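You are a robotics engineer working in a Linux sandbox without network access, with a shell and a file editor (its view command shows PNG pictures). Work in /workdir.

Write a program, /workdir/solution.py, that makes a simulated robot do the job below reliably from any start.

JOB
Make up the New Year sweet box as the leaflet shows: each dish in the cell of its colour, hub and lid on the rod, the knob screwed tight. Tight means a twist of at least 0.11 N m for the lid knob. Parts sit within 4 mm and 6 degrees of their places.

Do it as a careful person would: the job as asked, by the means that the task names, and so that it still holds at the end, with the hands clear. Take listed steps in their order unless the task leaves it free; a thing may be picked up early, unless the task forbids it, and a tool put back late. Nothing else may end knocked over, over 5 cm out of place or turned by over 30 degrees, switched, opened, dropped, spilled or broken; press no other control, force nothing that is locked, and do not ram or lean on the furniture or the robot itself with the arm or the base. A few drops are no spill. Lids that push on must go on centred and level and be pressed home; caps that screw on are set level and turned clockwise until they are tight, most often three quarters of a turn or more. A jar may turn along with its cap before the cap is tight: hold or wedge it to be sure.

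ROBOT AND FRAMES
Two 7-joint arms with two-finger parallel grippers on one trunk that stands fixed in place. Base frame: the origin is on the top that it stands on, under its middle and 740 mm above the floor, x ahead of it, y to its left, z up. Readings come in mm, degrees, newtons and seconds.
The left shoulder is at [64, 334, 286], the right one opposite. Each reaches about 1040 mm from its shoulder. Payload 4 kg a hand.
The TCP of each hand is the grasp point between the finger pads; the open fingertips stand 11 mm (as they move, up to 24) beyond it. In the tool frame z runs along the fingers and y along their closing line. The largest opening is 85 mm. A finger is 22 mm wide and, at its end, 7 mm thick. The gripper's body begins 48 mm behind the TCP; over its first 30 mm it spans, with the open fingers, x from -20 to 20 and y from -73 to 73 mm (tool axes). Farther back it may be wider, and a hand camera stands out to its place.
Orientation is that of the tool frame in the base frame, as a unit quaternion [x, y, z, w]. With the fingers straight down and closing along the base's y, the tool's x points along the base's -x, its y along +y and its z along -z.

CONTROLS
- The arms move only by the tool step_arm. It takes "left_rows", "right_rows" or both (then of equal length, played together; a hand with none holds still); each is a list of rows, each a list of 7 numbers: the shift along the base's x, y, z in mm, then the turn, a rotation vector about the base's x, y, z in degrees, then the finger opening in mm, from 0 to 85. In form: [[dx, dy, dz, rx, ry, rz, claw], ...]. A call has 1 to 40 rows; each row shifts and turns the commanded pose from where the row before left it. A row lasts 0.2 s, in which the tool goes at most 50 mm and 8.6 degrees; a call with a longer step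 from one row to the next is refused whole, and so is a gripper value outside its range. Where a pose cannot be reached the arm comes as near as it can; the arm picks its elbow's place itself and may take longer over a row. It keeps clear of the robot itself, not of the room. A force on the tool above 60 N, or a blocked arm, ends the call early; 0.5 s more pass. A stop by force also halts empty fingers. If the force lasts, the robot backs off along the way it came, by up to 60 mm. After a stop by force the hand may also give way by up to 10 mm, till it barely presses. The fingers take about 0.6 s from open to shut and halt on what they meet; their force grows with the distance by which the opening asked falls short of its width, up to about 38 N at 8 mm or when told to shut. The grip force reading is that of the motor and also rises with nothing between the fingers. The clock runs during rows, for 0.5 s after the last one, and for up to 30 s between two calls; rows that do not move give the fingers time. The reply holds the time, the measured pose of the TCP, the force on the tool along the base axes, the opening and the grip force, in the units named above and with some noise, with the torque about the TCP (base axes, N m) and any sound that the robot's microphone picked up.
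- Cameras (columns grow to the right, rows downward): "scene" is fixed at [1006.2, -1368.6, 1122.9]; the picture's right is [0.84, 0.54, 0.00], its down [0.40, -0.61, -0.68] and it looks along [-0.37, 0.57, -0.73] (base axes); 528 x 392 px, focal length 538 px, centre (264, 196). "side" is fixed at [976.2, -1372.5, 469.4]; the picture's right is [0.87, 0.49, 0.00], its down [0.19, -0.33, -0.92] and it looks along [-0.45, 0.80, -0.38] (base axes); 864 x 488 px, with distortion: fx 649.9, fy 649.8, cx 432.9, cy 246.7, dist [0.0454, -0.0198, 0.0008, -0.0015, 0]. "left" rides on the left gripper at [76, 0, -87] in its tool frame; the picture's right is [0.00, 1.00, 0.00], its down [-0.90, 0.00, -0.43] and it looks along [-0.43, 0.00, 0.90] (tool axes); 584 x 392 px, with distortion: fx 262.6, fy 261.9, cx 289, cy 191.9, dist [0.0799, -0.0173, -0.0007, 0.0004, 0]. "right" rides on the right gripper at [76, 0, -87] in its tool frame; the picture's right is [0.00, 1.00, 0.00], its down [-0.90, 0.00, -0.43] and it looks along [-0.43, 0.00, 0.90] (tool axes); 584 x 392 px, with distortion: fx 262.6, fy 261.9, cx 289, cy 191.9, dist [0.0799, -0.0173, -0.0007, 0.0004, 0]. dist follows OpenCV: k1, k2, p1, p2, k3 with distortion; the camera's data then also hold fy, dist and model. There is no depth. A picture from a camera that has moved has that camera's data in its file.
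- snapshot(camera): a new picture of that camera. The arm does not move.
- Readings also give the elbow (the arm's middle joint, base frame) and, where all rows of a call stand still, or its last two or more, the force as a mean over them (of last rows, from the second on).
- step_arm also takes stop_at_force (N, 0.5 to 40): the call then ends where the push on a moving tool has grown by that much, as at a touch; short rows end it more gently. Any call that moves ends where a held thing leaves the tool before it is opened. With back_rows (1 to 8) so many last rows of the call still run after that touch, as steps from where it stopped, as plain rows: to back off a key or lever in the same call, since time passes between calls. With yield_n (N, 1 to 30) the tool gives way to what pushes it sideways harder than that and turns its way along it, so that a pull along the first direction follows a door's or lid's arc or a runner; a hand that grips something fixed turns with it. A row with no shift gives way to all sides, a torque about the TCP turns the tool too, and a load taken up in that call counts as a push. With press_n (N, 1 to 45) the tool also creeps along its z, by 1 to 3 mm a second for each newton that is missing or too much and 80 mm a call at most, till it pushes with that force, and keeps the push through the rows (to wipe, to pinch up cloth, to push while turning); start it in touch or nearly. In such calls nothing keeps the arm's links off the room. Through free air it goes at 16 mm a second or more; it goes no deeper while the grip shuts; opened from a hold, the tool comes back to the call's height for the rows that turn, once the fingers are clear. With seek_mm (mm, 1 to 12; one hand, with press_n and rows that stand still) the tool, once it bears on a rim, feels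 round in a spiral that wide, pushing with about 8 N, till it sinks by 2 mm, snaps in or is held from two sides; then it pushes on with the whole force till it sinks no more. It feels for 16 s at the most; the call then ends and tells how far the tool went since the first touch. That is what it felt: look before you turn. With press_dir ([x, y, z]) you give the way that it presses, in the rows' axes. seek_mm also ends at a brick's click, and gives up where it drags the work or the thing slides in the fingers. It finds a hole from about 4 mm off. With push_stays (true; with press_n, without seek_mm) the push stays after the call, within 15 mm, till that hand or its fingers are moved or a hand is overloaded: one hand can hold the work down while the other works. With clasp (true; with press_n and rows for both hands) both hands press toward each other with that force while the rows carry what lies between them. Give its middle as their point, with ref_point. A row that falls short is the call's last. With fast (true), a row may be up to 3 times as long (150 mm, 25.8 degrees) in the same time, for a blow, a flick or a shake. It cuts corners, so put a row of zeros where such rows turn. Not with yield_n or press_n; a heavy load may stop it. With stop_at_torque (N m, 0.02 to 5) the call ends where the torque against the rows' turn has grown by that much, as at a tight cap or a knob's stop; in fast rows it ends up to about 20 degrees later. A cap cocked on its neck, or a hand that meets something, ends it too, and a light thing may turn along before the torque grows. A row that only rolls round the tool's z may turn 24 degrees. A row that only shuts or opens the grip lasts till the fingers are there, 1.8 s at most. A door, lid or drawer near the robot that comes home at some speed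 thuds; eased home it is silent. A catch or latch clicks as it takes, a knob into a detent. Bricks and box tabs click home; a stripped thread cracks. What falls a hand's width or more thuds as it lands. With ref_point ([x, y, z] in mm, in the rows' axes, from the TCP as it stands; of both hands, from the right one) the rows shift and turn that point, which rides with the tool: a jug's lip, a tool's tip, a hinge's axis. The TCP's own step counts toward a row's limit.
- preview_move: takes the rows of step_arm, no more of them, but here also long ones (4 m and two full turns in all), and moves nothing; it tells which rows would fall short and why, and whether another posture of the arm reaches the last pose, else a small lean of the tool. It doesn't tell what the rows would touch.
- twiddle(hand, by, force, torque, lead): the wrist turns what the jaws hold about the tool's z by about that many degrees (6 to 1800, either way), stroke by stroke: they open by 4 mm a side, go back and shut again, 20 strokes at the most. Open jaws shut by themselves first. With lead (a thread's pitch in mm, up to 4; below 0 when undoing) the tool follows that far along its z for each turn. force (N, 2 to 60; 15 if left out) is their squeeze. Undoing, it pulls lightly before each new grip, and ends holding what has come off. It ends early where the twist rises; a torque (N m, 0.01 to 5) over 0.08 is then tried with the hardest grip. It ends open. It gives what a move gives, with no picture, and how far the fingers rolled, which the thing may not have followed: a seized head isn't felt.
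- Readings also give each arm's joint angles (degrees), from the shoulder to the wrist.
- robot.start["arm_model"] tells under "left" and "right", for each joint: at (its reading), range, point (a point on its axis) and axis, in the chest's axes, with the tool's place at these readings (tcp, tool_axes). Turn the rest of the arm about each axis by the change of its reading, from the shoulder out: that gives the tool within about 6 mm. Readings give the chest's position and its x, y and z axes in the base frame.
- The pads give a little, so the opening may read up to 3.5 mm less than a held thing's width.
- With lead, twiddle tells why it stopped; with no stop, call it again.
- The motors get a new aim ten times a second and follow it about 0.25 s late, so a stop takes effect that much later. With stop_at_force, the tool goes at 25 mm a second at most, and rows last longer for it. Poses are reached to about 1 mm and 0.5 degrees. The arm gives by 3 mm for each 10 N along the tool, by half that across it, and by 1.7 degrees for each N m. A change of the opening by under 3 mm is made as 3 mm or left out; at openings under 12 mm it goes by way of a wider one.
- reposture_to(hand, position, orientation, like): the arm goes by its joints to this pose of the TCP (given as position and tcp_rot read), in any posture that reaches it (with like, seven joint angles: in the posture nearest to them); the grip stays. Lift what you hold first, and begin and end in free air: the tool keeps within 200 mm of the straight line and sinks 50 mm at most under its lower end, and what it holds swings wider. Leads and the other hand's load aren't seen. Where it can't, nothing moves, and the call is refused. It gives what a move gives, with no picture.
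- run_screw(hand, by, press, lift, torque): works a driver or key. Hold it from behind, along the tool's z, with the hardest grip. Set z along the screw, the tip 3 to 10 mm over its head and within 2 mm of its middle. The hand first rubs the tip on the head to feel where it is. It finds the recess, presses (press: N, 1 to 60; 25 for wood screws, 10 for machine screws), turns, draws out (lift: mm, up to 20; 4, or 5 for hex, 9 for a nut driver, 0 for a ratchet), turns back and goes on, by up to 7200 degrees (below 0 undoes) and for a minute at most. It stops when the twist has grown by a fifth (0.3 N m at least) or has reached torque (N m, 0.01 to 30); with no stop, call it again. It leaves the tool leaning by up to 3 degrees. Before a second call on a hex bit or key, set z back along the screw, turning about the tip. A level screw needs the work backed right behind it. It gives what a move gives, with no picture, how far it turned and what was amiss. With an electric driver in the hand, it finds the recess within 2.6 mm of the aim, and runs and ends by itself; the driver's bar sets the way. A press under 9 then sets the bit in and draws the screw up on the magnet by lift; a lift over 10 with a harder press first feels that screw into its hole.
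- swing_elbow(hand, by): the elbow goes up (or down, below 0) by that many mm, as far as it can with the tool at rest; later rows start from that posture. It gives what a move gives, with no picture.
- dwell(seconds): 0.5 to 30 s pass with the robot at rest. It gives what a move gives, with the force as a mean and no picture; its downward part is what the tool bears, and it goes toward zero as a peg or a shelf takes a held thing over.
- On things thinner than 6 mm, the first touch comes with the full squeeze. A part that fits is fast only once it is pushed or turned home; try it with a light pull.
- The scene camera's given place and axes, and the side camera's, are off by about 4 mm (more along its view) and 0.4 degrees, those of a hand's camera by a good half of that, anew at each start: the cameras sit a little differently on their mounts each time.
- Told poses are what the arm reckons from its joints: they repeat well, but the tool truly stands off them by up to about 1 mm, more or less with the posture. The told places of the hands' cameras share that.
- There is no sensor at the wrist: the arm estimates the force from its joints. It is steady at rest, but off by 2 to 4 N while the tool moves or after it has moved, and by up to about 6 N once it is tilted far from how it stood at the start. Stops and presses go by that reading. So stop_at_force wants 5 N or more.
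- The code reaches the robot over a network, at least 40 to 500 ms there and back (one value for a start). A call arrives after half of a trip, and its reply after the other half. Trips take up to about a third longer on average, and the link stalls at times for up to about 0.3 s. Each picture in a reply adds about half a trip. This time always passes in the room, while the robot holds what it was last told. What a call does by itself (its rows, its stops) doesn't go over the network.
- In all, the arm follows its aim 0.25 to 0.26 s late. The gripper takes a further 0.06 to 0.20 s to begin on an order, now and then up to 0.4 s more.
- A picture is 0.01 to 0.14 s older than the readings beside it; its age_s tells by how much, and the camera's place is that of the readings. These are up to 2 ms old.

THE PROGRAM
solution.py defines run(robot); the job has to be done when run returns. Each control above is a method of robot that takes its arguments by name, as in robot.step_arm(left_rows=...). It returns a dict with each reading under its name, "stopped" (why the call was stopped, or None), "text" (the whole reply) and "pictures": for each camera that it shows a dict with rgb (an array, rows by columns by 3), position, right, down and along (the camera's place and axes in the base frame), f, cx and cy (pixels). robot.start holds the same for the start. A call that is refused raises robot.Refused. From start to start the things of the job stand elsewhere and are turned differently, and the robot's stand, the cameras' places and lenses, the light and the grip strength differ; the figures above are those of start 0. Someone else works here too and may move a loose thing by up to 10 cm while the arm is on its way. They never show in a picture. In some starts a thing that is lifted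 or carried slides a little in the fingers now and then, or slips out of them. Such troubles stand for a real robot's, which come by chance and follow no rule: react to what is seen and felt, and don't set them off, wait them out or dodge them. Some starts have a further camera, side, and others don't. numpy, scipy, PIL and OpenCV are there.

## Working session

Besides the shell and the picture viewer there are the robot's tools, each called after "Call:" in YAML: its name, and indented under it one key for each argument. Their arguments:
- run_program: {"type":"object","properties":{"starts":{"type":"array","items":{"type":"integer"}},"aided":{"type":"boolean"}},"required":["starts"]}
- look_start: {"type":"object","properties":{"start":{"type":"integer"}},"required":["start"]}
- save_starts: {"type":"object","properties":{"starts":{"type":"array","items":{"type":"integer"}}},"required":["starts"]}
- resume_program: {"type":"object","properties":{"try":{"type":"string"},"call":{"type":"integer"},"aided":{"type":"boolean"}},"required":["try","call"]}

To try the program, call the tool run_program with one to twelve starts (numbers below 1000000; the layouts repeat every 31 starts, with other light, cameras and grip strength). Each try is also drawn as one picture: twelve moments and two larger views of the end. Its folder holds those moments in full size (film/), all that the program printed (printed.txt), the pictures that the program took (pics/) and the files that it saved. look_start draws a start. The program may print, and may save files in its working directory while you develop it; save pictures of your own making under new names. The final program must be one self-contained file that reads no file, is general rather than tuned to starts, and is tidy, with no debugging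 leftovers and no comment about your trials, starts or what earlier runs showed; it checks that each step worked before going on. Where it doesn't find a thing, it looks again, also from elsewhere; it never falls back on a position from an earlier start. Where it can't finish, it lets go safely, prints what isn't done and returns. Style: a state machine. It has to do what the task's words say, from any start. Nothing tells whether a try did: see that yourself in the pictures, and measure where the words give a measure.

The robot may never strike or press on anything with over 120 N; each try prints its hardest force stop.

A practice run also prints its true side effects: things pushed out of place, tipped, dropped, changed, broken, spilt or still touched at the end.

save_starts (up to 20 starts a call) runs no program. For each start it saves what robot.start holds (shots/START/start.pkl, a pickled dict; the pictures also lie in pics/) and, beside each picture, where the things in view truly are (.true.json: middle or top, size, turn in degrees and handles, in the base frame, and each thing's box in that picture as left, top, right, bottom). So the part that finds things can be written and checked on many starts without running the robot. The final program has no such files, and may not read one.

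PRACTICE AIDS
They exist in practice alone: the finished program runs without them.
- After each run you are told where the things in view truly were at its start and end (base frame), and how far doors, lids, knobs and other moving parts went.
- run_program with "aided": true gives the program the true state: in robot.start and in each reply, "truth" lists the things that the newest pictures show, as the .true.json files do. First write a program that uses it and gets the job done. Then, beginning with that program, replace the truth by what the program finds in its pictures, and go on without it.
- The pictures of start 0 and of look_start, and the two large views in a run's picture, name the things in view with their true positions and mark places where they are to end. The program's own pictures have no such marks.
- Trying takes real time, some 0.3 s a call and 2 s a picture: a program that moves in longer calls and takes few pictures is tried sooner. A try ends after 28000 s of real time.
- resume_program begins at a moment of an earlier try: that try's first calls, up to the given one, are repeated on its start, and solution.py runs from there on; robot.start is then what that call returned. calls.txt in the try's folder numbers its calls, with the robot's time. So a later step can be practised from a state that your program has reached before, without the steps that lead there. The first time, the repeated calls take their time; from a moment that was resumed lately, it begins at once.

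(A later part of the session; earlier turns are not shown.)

View /workdir/runs/012_start1/film.png

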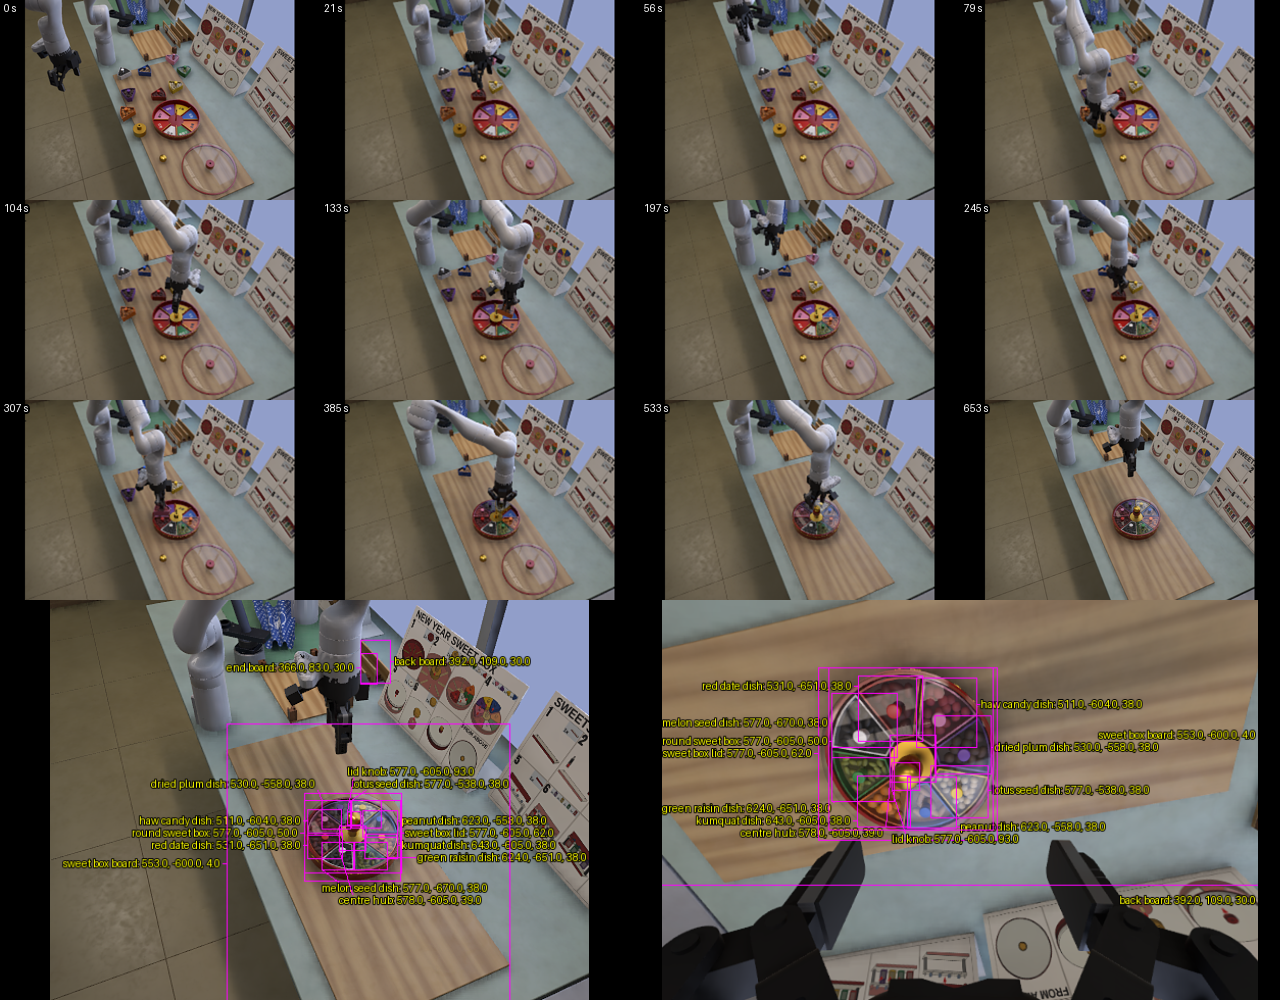

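```bash
cd /workdir && head -175 runs/012_start1/printed.txt | cut -c1-190
```

```text
== find_tray  (call 0, 0s, real 0)
      fit spot_tray TRAY [0] (574.3 -603.0 7.7) yaw -0.3 tilt 0.3 q 0.64 n 348 m 0.62 moved 1.7/0.4 
      fit spot_tray TRAY [0] (731.7 80.9 8.3) yaw 8.9 tilt 0.1 q 0.34 n 324 m 0.33 moved 3.0/3.2 
      fit spot_tray TRAY [0] (248.5 -381.8 6.8) yaw 8.3 tilt 0.2 q 0.25 n 336 m 0.25 moved 2.3/4.3 
== take_over  (call 0, 0s, real 1)
   #1 4s step[9] l [288.4, 135.4, 400.9] gap 85.0 F [1.0, 1.6, 0.4] q [-10, -1, -48, 90, -1, 91, 142] 
   #2 5s step[3] l [289.1, 136.0, 401.1] gap 85.0 F [3.0, 1.0, -0.3] q [-10, -1, -48, 90, -1, 91, 142] 
== find_mat  (call 2, 5s, real 4)
   #4 10s step[20] r [586.4, -548.0, 376.6] gap 85.0 F [-0.4, -0.8, -2.2] q [-14, 37, 6, 43, 8, 99, -83] 
   #7 15s step[20] r [518.5, -600.0, 376.8] gap 85.0 F [-0.1, -0.1, 0.0] q [-43, 23, -16, 66, 1, 80, 27] 
      fit find_mat MAT [5, 8] (551.7 -598.7 6.7) yaw 134.7 tilt 0.1 q 0.50 n 360 m 0.48 moved 5.2/0.4 | true sweet  d [-0.3  3.3 -1.3] tilt 0
== study_tray  (call 8, 15s, real 12)
   #10 20s step[10] r [518.0, -600.6, 246.6] gap 85.0 F [0.7, -0.3, 1.0] q [-45, 27, -17, 85, 2, 58, 27] 
      fit spot_tray TRAY [11] (574.2 -604.1 5.5) yaw 44.8 tilt 0.1 q 0.92 n 424 m 0.90 moved 2.5/0.6 | true round  d [-2.8  1.  -2.5] tilt 0
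      fit study_tray TRAY [11] (574.2 -604.1 5.4) yaw 44.8 tilt 0.2 q 0.92 n 424 m 0.90 moved 0.0/0.1 | true round  d [-2.8  1.1 -2.6] tilt 0
   #13 25s step[20] r [587.0, -548.9, 174.9] gap 85.0 F [-0.4, 0.2, -0.5] q [-7, 41, 17, 73, 1, 65, -83] 
      fit study_tray TRAY [14] (578.4 -602.6 5.3) yaw 44.7 tilt 0.3 q 0.94 n 404 m 0.91 moved 4.5/0.2 | true round  d [ 1.4  2.6 -2.7] tilt 0
   #16 34s step[33] r [581.2, -659.8, 174.9] gap 85.0 F [1.1, -1.0, 0.3] q [-49, 61, -41, 42, 24, 92, 120] 
      fit study_tray TRAY [17] (576.4 -608.2 5.7) yaw 44.7 tilt 0.2 q 0.95 n 404 m 0.92 moved 4.7/0.2 | true round  d [-0.5 -3.1 -2.3] tilt 0
   #19 40s step[23] r [585.0, -604.9, 183.4] gap 85.0 F [0.3, -2.6, -0.9] q [-31, 53, -15, 47, 15, 90, 17] 
      fit study_tray TRAY [20] (573.2 -604.3 6.8) yaw 44.8 tilt 0.1 q 0.91 n 404 m 0.88 moved 1.6/0.1 | true round  d [-3.7  0.8 -1.2] tilt 0
      mount [ 0.69 -2.47 -3.21] [-0.05  0.05 -0.05] white [0.93 1.01 1.05] tray (576.9 -605.2 8.0) yaw 44.8 tilt 0.0
      cells [('kumq', 0, 23, 0.79), ('gree', 315, 123, 0.46), ('melo', 270, 10, 0.03), ('red ', 225, 3, 0.82), ('haw ', 180, 332, 0.38), ('drie', 135, 270, 0.53), ('lotu', 90, 49, 0.76), ('p
== search hub (call 20, 40s, real 30)
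   #22 44s step[11] r [574.1, -527.6, 305.3] gap 85.0 F [0.7, 1.7, -0.2] q [-39, 28, -25, 73, 8, 70, 22] 
      sightings 5 kumqua (359.2 -649.6 6.3) yaw -148.9 tilt 11.2 m 0.68 dt 0.03 true kumqua d [-1.5  0.6 -0.5] tilt 12 dyaw 0.1
                  green  (505.4 -261.2 1.0) yaw -121.8 tilt 0.2 m 0.71 dt 0.09 true green  d [0.8 0.5 0.5] tilt 0 dyaw 0.2
                  red da (445.4 -495.8 4.2) yaw 42.5 tilt 1.0 m 0.70 dt 0.21 true red da d [-1.5  1.  -4.3] tilt 0 dyaw -0.5
                  lotus  (503.9 -405.4 8.2) yaw -143.3 tilt 0.7 m 0.79 dt 0.09 true lotus  d [ 0.5  0.3 -0.3] tilt 0 dyaw -0.3
                  knob (594.7 -812.1 4.6) yaw -0.1 tilt 0.9 m 0.75 dt 0.08 true lid kn d [-1.4 -1.9 -3.4] tilt 0
   #25 48s step[12] r [419.3, -661.3, 305.6] gap 85.0 F [0.8, 0.5, 0.0] q [-60, 19, -18, 86, 0, 65, 28] 
      sightings 12 hub (450.3 -722.9 2.7) yaw 0.8 tilt 2.7 m 0.74 dt 0.04 true centre d [-0.7 -0.4 -5.8] tilt 0
                  kumqua (359.9 -649.8 5.4) yaw -149.0 tilt 11.4 m 0.74 dt 0.09 true kumqua d [-0.9  0.5 -1.4] tilt 12 dyaw -0.0
                  green  (505.4 -261.2 1.0) yaw -121.8 tilt 0.2 m 0.71 dt 0.09 true green  d [0.8 0.5 0.5] tilt 0 dyaw 0.2
                  red da (445.4 -495.8 4.2) yaw 42.5 tilt 1.0 m 0.70 dt 0.21 true red da d [-1.5  1.  -4.3] tilt 0 dyaw -0.5
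                  dried  (310.7 -548.3 5.4) yaw 124.6 tilt 2.1 m 0.69 dt 0.11 true dried  d [-1.1  1.8 -3.1] tilt 0 dyaw 0.6
                  lotus  (504.3 -404.8 7.4) yaw -143.5 tilt 0.3 m 0.79 dt 0.12 true lotus  d [ 1.   0.6 -1.1] tilt 0 dyaw -0.5
                  knob (594.7 -812.1 4.6) yaw -0.1 tilt 0.9 m 0.75 dt 0.08 true lid kn d [-1.4 -1.9 -3.4] tilt 0
   #28 54s step[14] r [209.0, -479.2, 305.0] gap 85.0 F [1.4, -1.1, -0.3] q [-77, -16, -10, 121, -15, 74, 88] 
      sightings 20 hub (450.3 -722.9 2.7) yaw 0.8 tilt 2.7 m 0.74 dt 0.04 true centre d [-0.7 -0.4 -5.8] tilt 0
                  kumqua (359.9 -649.8 5.4) yaw -149.0 tilt 11.4 m 0.74 dt 0.09 true kumqua d [-0.9  0.5 -1.4] tilt 12 dyaw -0.0
                  green  (505.4 -261.2 1.0) yaw -121.8 tilt 0.2 m 0.71 dt 0.09 true green  d [0.8 0.5 0.5] tilt 0 dyaw 0.2
                  melon  (208.3 -420.1 6.3) yaw 82.9 tilt 4.1 m 0.77 dt 0.06 true melon  d [-1.2  0.6 -2.2] tilt 0 dyaw -0.1
                  red da (445.4 -495.8 4.2) yaw 42.5 tilt 1.0 m 0.70 dt 0.21 true red da d [-1.5  1.  -4.3] tilt 0 dyaw -0.5
                  dried  (311.0 -548.8 7.5) yaw 124.4 tilt 0.2 m 0.75 dt 0.19 true dried  d [-0.4  0.6 -1. ] tilt 0 dyaw 0.4
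                  lotus  (504.3 -404.8 7.4) yaw -143.5 tilt 0.3 m 0.79 dt 0.12 true lotus  d [ 1.   0.6 -1.1] tilt 0 dyaw -0.5
                  peanut (308.4 -357.5 8.0) yaw 38.4 tilt 0.8 m 0.73 dt 0.30 true peanut d [ 0.   0.2 -0.5] tilt 0 dyaw -0.6
                  knob (594.7 -812.1 4.6) yaw -0.1 tilt 0.9 m 0.75 dt 0.08 true lid kn d [-1.4 -1.9 -3.4] tilt 0
   #31 60s step[13] r [385.3, -353.2, 305.0] gap 85.0 F [-0.7, -1.7, 0.2] q [-52, 1, -37, 108, -12, 67, 73] 
      sightings 29 hub (450.3 -722.9 2.7) yaw 0.8 tilt 2.7 m 0.74 dt 0.04 true centre d [-0.7 -0.4 -5.8] tilt 0
                  kumqua (359.9 -649.8 5.4) yaw -149.0 tilt 11.4 m 0.74 dt 0.09 true kumqua d [-0.9  0.5 -1.4] tilt 12 dyaw -0.0
                  green  (505.4 -261.2 1.0) yaw -121.8 tilt 0.2 m 0.71 dt 0.09 true green  d [0.8 0.5 0.5] tilt 0 dyaw 0.2
                  melon  (209.0 -421.4 6.4) yaw 82.6 tilt 0.5 m 0.78 dt 0.03 true melon  d [-1.9 -0.1 -2.1] tilt 0 dyaw -0.4
                  red da (445.4 -495.8 4.2) yaw 42.5 tilt 1.0 m 0.70 dt 0.21 true red da d [-1.5  1.  -4.3] tilt 0 dyaw -0.5
                  haw ca (410.7 -194.0 4.8) yaw -117.9 tilt 7.8 m 0.81 dt 0.07 true haw ca d [0.4 0.8 0. ] tilt 8 dyaw 0.1
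                  dried  (311.0 -548.8 7.5) yaw 124.4 tilt 0.2 m 0.75 dt 0.19 true dried  d [-0.4  0.6 -1. ] tilt 0 dyaw 0.4
                  lotus  (503.5 -406.4 6.4) yaw -143.0 tilt 0.4 m 0.81 dt 0.12 true lotus  d [ 0.1 -0.8 -2.1] tilt 0 dyaw -0.0
                  peanut (308.4 -357.5 8.0) yaw 38.4 tilt 0.8 m 0.73 dt 0.30 true peanut d [ 0.   0.2 -0.5] tilt 0 dyaw -0.6
                  knob (594.7 -812.1 4.6) yaw -0.1 tilt 0.9 m 0.75 dt 0.08 true lid kn d [-1.4 -1.9 -3.4] tilt 0
   #34 66s step[21] r [736.4, -680.0, 288.3] gap 85.0 F [-0.9, 0.9, 0.5] q [-30, 50, -9, 37, 8, 69, -3] 
      sightings 30 hub (450.3 -722.9 2.7) yaw 0.8 tilt 2.7 m 0.74 dt 0.04 true centre d [-0.7 -0.4 -5.8] tilt 0
                  kumqua (359.9 -649.8 5.4) yaw -149.0 tilt 11.4 m 0.74 dt 0.09 true kumqua d [-0.9  0.5 -1.4] tilt 12 dyaw -0.0
                  green  (505.4 -261.2 1.0) yaw -121.8 tilt 0.2 m 0.71 dt 0.09 true green  d [0.8 0.5 0.5] tilt 0 dyaw 0.2
                  melon  (209.0 -421.4 6.4) yaw 82.6 tilt 0.5 m 0.78 dt 0.03 true melon  d [-1.9 -0.1 -2.1] tilt 0 dyaw -0.4
                  red da (445.4 -495.8 4.2) yaw 42.5 tilt 1.0 m 0.70 dt 0.21 true red da d [-1.5  1.  -4.3] tilt 0 dyaw -0.5
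                  haw ca (410.7 -194.0 4.8) yaw -117.9 tilt 7.8 m 0.81 dt 0.07 true haw ca d [0.4 0.8 0. ] tilt 8 dyaw 0.1
                  dried  (311.0 -548.8 7.5) yaw 124.4 tilt 0.2 m 0.75 dt 0.19 true dried  d [-0.4  0.6 -1. ] tilt 0 dyaw 0.4
                  lotus  (503.5 -406.4 6.4) yaw -143.0 tilt 0.4 m 0.81 dt 0.12 true lotus  d [ 0.1 -0.8 -2.1] tilt 0 dyaw -0.0
                  peanut (308.4 -357.5 8.0) yaw 38.4 tilt 0.8 m 0.73 dt 0.30 true peanut d [ 0.   0.2 -0.5] tilt 0 dyaw -0.6
                  lid (775.6 -776.3 7.6) yaw 0.6 tilt 0.2 m 0.69 dt 0.07 true sweet  d [-0.4 -0.4 -0.4] tilt 0
                  knob (594.7 -812.1 4.6) yaw -0.1 tilt 0.9 m 0.75 dt 0.08 true lid kn d [-1.4 -1.9 -3.4] tilt 0
== locate hub (call 35, 66s, real 55)
   #37 72s step[17] r [411.8, -682.5, 148.8] gap 85.0 F [2.0, 0.4, 0.5] q [-50, 28, -7, 103, 6, 37, -4] 
      sightings 2 hub (451.6 -721.9 5.7) yaw 0.9 tilt 0.9 m 0.76 dt 0.04 true centre d [-0.   0.2 -2.8] tilt 0
== pick hub (call 38, 72s, real 59)
   #40 76s step[12] r [452.7, -721.5, 110.2] gap 85.0 F [1.2, -0.7, 0.1] q [-53, 45, -15, 78, 13, 59, 21] 
      fit pick HUB [41] (451.7 -722.2 7.0) yaw 0.9 tilt 0.9 q 0.77 n 112 m 0.70 moved 1.3/1.2 | true centre d [-0.4  0.2 -1.5] tilt 0
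      fit pick HUB [38, 41] (451.9 -722.2 7.3) yaw 1.0 tilt 1.0 q 0.78 n 183 m 0.73 moved 1.6/1.2 | true centre d [-0.2  0.2 -1.2] tilt 0
   #42 79s step[5] r [452.1, -721.0, 84.4] gap 44.1 F [1.2, -0.9, 0.2] q [-52, 46, -14, 82, 14, 53, 21] 
   #43 81s step[6] r [451.8, -721.2, 61.7] gap 44.1 F [0.6, -2.1, 1.0] q [-52, 48, -14, 83, 14, 50, 20] 
   #44 82s step[2] r [451.7, -721.2, 61.5] gap 44.1 F [0.7, -2.0, 1.0] q [-52, 48, -14, 83, 14, 50, 20] 
   #45 84s step[5] r [451.8, -721.2, 61.5] gap 21.7 F [0.9, -2.1, 1.0] q [-52, 48, -14, 83, 14, 50, 20] 
== place hub (call 45, 84s, real 68)
   #47 88s step[16] r [577.2, -604.9, 158.1] gap 21.7 F [-0.7, -1.4, -0.4] q [-38, 46, -21, 68, 16, 69, 27] 
      fit measure_hold HUB [48] (577.1 -604.9 104.4) yaw 24.7 tilt 0.2 q 0.66 n 71 m 0.56 moved 0.6/0.2 | true centre d [-0.   0.1 -0.1] tilt 1
      fit measure_hold HUB [48] (576.9 -604.3 103.7) yaw 24.8 tilt 1.2 q 0.81 n 71 m 0.69 moved 0.9/1.3 | true centre d [-0.4  0.3 -0.8] tilt 1
      fit follow_tray TRAY [48] (576.8 -604.9 8.2) yaw 44.8 tilt 0.0 q 0.91 n 320 m 0.88 moved 0.3/0.0 | true round  d [-0.2  0.1  0.2] tilt 0
   #49 90s step[3] r [577.9, -604.8, 149.5] gap 21.7 F [-0.1, -0.8, -1.1] q [-37, 47, -20, 68, 17, 68, 26] 
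   #50 98s step[33] r [577.3, -605.4, 67.7] gap 21.3 F [0.5, -1.9, 0.8] q [-37, 52, -18, 73, 18, 58, 25] 
      fit measure_hold HUB [51] (576.8 -605.6 13.3) yaw 24.8 tilt 0.2 q 0.61 n 71 m 0.52 moved 0.4/0.2 | true centre d [-0.3  0.4 -1.2] tilt 1
      fit measure_hold HUB [51] (577.0 -606.1 13.1) yaw 24.4 tilt 1.0 q 0.64 n 69 m 0.54 moved 0.8/1.2 | true centre d [-0.3  0.2 -1.4] tilt 1
   #52 100s step[5] r [578.3, -604.9, 67.8] gap 34.3 F [0.2, -2.1, 0.2] q [-37, 52, -18, 73, 18, 58, 25] 
   #53 102s step[6] r [577.8, -604.1, 97.3] gap 34.3 F [0.9, -1.5, -1.4] q [-37, 50, -19, 72, 18, 61, 25] 
   #54 104s step[7] r [577.2, -604.3, 132.9] gap 85.0 F [0.7, -0.8, -1.9] q [-37, 48, -19, 69, 17, 66, 26] 
== check hub (call 54, 104s, real 94)
      fit follow_tray TRAY [55] (577.0 -605.0 8.1) yaw 44.8 tilt 0.0 q 0.90 n 399 m 0.88 moved 0.2/0.0 | true round  d [0.  0.  0.1] tilt 0
      fit sits_well HUB [55] (578.0 -605.5 13.5) yaw 44.8 tilt 0.8 q 0.69 n 112 m 0.62 moved 1.2/0.8 | true centre d [-0.3  0.7 -1. ] tilt 0
hub is in place
== locate kumquat dish (call 55, 104s, real 95)
   #57 110s step[19] r [338.9, -599.8, 169.0] gap 85.0 F [2.1, 0.2, 0.1] q [-36, 15, 4, 120, 10, 35, -40] 
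      sightings 3 kumqua (360.2 -650.6 6.3) yaw -149.2 tilt 11.2 m 0.82 dt 0.14 true kumqua d [-0.5 -0.2 -0.4] tilt 12 dyaw -0.2
                  dried  (311.3 -548.4 7.1) yaw 124.2 tilt 0.5 m 0.72 dt 0.19 true dried  d [-0.2  1.1 -1.4] tilt 0 dyaw 0.2
== pick kumquat dish (call 58, 110s, real 100)
   #60 117s step[25] r [349.4, -655.9, 110.2] gap 85.0 F [0.5, -1.2, 1.3] q [-83, 39, -40, 104, 18, 46, 98] 
      fit pick DISH [61] (360.4 -650.0 6.7) yaw -149.3 tilt 11.8 q 0.84 n 139 m 0.77 moved 0.7/0.9 | true kumqua d [-0.4  0.  -0.1] tilt 12 dyaw -0.3
      fit pick DISH [58, 61] (360.3 -650.3 6.4) yaw -149.2 tilt 11.6 q 0.85 n 278 m 0.81 moved 0.3/0.6 | true kumqua d [-0.5 -0.1 -0.4] tilt 12 dyaw -0.2
   #62 119s step[5] r [351.2, -656.8, 82.9] gap 37.4 F [1.6, -1.4, 1.8] q [-81, 42, -38, 104, 20, 43, 97] 
   #63 121s step[6] r [351.8, -658.7, 60.7] gap 37.4 F [1.0, -0.8, 1.6] q [-80, 44, -37, 105, 21, 40, 97] 
   #64 122s step[2] r [351.9, -658.9, 61.1] gap 37.4 F [1.0, -0.7, 1.7] q [-80, 44, -37, 105, 21, 40, 97] 
   #65 124s step[5] r [351.9, -659.0, 61.0] gap 15.7 F [1.1, -0.8, 1.0] q [-80, 45, -37, 104, 21, 41, 97] 
== place kumquat dish (call 65, 124s, real 113)
   #67 133s step[40] r [621.4, -615.9, 160.1] gap 15.7 F [0.2, -0.9, -0.5] q [-19, 52, 20, 54, -14, 77, -99] 
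   #68 136s step[7] r [644.4, -605.0, 156.1] gap 15.7 F [1.2, -1.8, -1.1] q [-17, 54, 23, 50, -18, 78, -116] 
      fit measure_hold DISH [69] (643.6 -605.7 100.5) yaw -0.1 tilt 0.2 q 0.82 n 88 m 0.72 moved 0.4/0.2 | true kumqua d [-0.2  0.4  0. ] tilt 1 dyaw -0.1
      fit measure_hold DISH [69] (643.3 -605.8 100.7) yaw -0.1 tilt 0.7 q 0.84 n 88 m 0.74 moved 0.7/0.7 | true kumqua d [-0.3  0.3  0.3] tilt 1 dyaw -0.1
      fit follow_tray TRAY [69] (576.7 -605.0 8.1) yaw 44.8 tilt 0.0 q 0.89 n 275 m 0.86 moved 0.4/0.0 | true round  d [-0.3 -0.   0.1] tilt 0
   #70 139s step[8] r [644.6, -604.3, 101.5] gap 15.7 F [0.5, -1.1, -0.2] q [-16, 57, 22, 55, -19, 71, -115] 
   #71 142s step[14] r [644.2, -604.9, 69.3] gap 15.7 F [-0.1, 0.0, 1.6] q [-16, 59, 22, 57, -20, 67, -114] 
      fit measure_hold DISH [72] (643.2 -605.8 14.3) yaw -0.1 tilt 0.4 q 0.79 n 88 m 0.69 moved 0.7/0.2 | true kumqua d [-0.6  0.3 -0.2] tilt 0 dyaw -0.1
      fit measure_hold DISH [72] (642.9 -606.1 14.6) yaw -0.1 tilt 1.0 q 0.82 n 88 m 0.72 moved 1.1/0.8 | true kumqua d [-0.7  0.2  0.1] tilt 0 dyaw -0.1
   #73 145s step[5] r [644.1, -604.8, 68.4] gap 28.3 F [0.4, 0.2, 0.7] q [-16, 59, 22, 57, -20, 67, -114] 
   #74 147s step[6] r [644.2, -604.4, 98.8] gap 28.3 F [0.5, -1.0, -2.5] q [-16, 57, 22, 55, -19, 71, -115] 
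   #75 149s step[7] r [643.9, -604.7, 133.4] gap 85.0 F [-0.4, -1.0, -2.7] q [-16, 55, 23, 53, -19, 75, -115] 
== check kumquat dish (call 75, 149s, real 138)
      fit follow_tray TRAY [76] (576.7 -605.1 8.2) yaw 44.8 tilt 0.0 q 0.87 n 278 m 0.84 moved 0.2/0.1 | true round  d [-0.3 -0.1  0.2] tilt 0
      fit sits_well DISH [76] (643.1 -605.5 14.3) yaw 0.0 tilt 0.5 q 0.87 n 124 m 0.80 moved 0.5/0.6 | true kumqua d [-0.5 -0.5 -0.2] tilt 0 dyaw 0.0
kumquat dish is in place
== locate green raisin dish (call 76, 149s, real 139)
   #78 156s step[26] r [451.2, -245.7, 165.2] gap 85.0 F [1.9, -0.4, -0.4] q [12, 17, -6, 118, 15, 37, -46] 
      sightings 4 green  (504.0 -261.1 0.0) yaw -121.8 tilt 0.8 m 0.77 dt 0.11 true green  d [-0.4  0.3 -0.5] tilt 0 dyaw 0.2
                  haw ca (410.3 -194.2 4.5) yaw -118.1 tilt 7.9 m 0.83 dt 0.07 true haw ca d [ 0.   0.7 -0.3] tilt 8 dyaw -0.1
                  lotus  (502.8 -406.4 7.5) yaw -143.3 tilt 0.2 m 0.83 dt 0.01 true lotus  d [-0.5 -0.9 -1.1] tilt 0 dyaw -0.3
== pick green raisin dish (call 79, 156s, real 144)
   #81 162s step[22] r [505.0, -262.7, 105.3] gap 85.0 F [0.3, 0.0, -0.3] q [17, 34, 14, 102, -12, 46, -119] 
      fit pick DISH [82] (504.4 -261.7 0.4) yaw -121.8 tilt 0.3 q 0.84 n 131 m 0.77 moved 0.8/1.1 | true green  d [-0.2  0.1 -0.1] tilt 0 dyaw 0.2
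      fit pick DISH [79, 82] (504.5 -261.6 0.2) yaw -121.8 tilt 0.5 q 0.83 n 233 m 0.79 moved 0.7/1.3 | true green  d [-0.2  0.2 -0.3] tilt 0 dyaw 0.2
   #83 165s step[5] r [504.5, -261.0, 77.8] gap 37.4 F [-0.5, -1.0, 1.1] q [19, 36, 14, 104, -12, 41, -119] 
   #84 167s step[6] r [504.3, -261.0, 55.8] gap 37.4 F [0.1, -1.1, 1.6] q [18, 38, 14, 106, -13, 37, -119] 
   #85 168s step[2] r [504.3, -261.0, 55.7] gap 37.4 F [0.3, -1.3, 1.7] q [18, 38, 14, 106, -13, 37, -119] 
   #86 170s step[5] r [504.3, -261.0, 55.8] gap 15.7 F [0.2, -1.2, 1.8] q [18, 38, 14, 106, -13, 37, -119] 
== place green raisin dish (call 86, 170s, real 153)
   #88 177s step[30] r [623.0, -652.1, 155.3] gap 15.7 F [-0.4, -0.1, -1.9] q [-30, 54, -2, 48, 2, 78, -16] 
      fit measure_hold DISH [89] (623.3 -652.2 99.4) yaw -45.5 tilt 0.1 q 0.86 n 84 m 0.75 moved 0.4/0.2 | true green  d [-0.2  0.4 -0.1] tilt 1 dyaw -0.5
      fit measure_hold DISH [89] (623.1 -652.2 99.5) yaw -45.4 tilt 0.5 q 0.87 n 84 m 0.76 moved 0.3/0.4 | true green  d [-0.2  0.4 -0. ] tilt 1 dyaw -0.4
      fit follow_tray TRAY [89] (577.2 -604.9 8.1) yaw 44.8 tilt 0.0 q 0.89 n 174 m 0.83 moved 0.6/0.0 | true round  d [0.3 0.1 0.1] tilt 0
   #90 180s step[8] r [623.8, -652.1, 102.3] gap 15.7 F [-0.2, -1.0, -0.7] q [-30, 57, -2, 52, 2, 71, -16] 
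   #91 184s step[14] r [624.6, -652.2, 70.1] gap 15.7 F [0.0, -0.4, 2.2] q [-30, 59, -1, 54, 1, 67, -16] 
      fit measure_hold DISH [92] (624.7 -652.3 14.2) yaw -45.5 tilt 0.1 q 0.78 n 83 m 0.68 moved 0.3/0.0 | true green  d [ 0.1  0.3 -0.3] tilt 1 dyaw -0.5
      fit measure_hold DISH [92] (624.9 -652.1 14.1) yaw -45.8 tilt 0.5 q 0.78 n 83 m 0.68 moved 0.3/0.7 | true green  d [ 0.2  0.4 -0.4] tilt 1 dyaw -0.8
   #93 186s step[5] r [624.3, -651.9, 69.2] gap 29.0 F [0.2, -0.4, 0.3] q [-30, 59, -1, 54, 1, 67, -16] 
   #94 188s step[6] r [624.0, -652.1, 99.6] gap 29.0 F [0.3, -0.9, -2.0] q [-30, 57, -1, 53, 1, 70, -16] 
   #95 191s step[7] r [624.3, -652.2, 134.0] gap 85.0 F [0.0, 0.0, -0.9] q [-31, 55, -3, 50, 2, 75, -17] 
== check green raisin dish (call 95, 191s, real 173)
      fit follow_tray TRAY [96] (577.2 -605.0 8.0) yaw 44.7 tilt 0.0 q 0.89 n 239 m 0.85 moved 0.1/0.1 | true round  d [ 0.2  0.1 -0. ] tilt 0
      fit sits_well DISH [96] (624.5 -652.3 13.8) yaw -45.2 tilt 0.4 q 0.88 n 114 m 0.80 moved 0.4/0.3 | true green  d [ 0.   0.4 -0.7] tilt 0 dyaw -0.2
green raisin dish is in place
== locate melon seed dish (call 96, 191s, real 174)
   #98 196s step[20] r [246.3, -379.2, 170.4] gap 85.0 F [1.0, -0.7, -2.0] q [17, 2, 18, 136, 11, 50, -138] 
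      sightings 4 melon  (210.4 -421.8 7.8) yaw 82.6 tilt 0.6 m 0.86 dt 0.01 true melon  d [-0.7 -0.3 -0.7] tilt 0 dyaw -0.4
                  dried  (310.5 -549.3 8.2) yaw 124.2 tilt 0.5 m 0.82 dt 0.02 true dried  d [-1.   0.2 -0.3] tilt 0 dyaw 0.2
                  peanut (308.4 -357.2 7.4) yaw 38.6 tilt 1.2 m 0.72 dt 0.25 true peanut d [-0.2 -0.2 -1.1] tilt 0 dyaw -0.4
== pick melon seed dish (call 99, 196s, real 178)
   #101 201s step[12] r [213.4, -419.5, 115.8] gap 85.0 F [1.0, -0.4, 0.6] q [11, 20, 24, 136, 9, 45, -152] 
      fit pick DISH [102] (211.1 -421.6 7.6) yaw 82.6 tilt 1.3 q 0.89 n 131 m 0.82 moved 0.8/1.5 | true melon  d [-0.5 -0.4 -1. ] tilt 0 dyaw -0.4
      fit pick DISH [99, 102] (211.0 -421.6 7.6) yaw 82.6 tilt 1.1 q 0.91 n 233 m 0.86 moved 0.7/1.2 | true melon  d [-0.5 -0.3 -0.9] tilt 0 dyaw -0.4
   #103 203s step[5] r [212.9, -419.7, 87.8] gap 37.4 F [0.7, -0.8, 0.6] q [8, 24, 22, 139, 8, 37, -151] 
   #104 205s step[6] r [212.8, -419.8, 65.0] gap 37.4 F [0.6, -1.5, 1.0] q [7, 29, 22, 140, 7, 31, -150] 
   #105 206s step[2] r [213.2, -419.8, 65.2] gap 37.4 F [0.7, -1.4, 0.9] q [7, 29, 22, 140, 7, 31, -150] 
   #106 208s step[5] r [213.1, -419.8, 65.2] gap 15.7 F [0.5, -1.1, 0.8] q [7, 29, 22, 140, 7, 31, -150] 
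== place melon seed dish (call 106, 208s, real 188)
   #108 217s step[40] r [573.2, -673.5, 156.9] gap 15.7 F [0.3, -0.2, 0.4] q [-71, 58, -59, 72, 30, 59, 51] 
      fit measure_hold DISH [109] (576.2 -672.0 99.9) yaw -90.3 tilt 0.2 q 0.84 n 81 m 0.73 moved 0.5/0.3 | true melon  d [ 0.1 -0.1  0.4] tilt 1 dyaw -0.3
      fit measure_hold DISH [109] (576.5 -671.9 99.7) yaw -90.4 tilt 0.9 q 0.89 n 83 m 0.78 moved 0.5/1.1 | true melon  d [ 0.1 -0.1  0.2] tilt 1 dyaw -0.4
      fit follow_tray TRAY [109] (577.0 -604.9 8.2) yaw 44.8 tilt 0.0 q 0.93 n 252 m 0.88 moved 0.3/0.1 | true round  d [0.  0.1 0.2] tilt 0
   #110 220s step[8] r [574.2, -673.1, 103.2] gap 15.7 F [-0.2, -1.4, 2.2] q [-71, 62, -57, 75, 33, 53, 50] 
```

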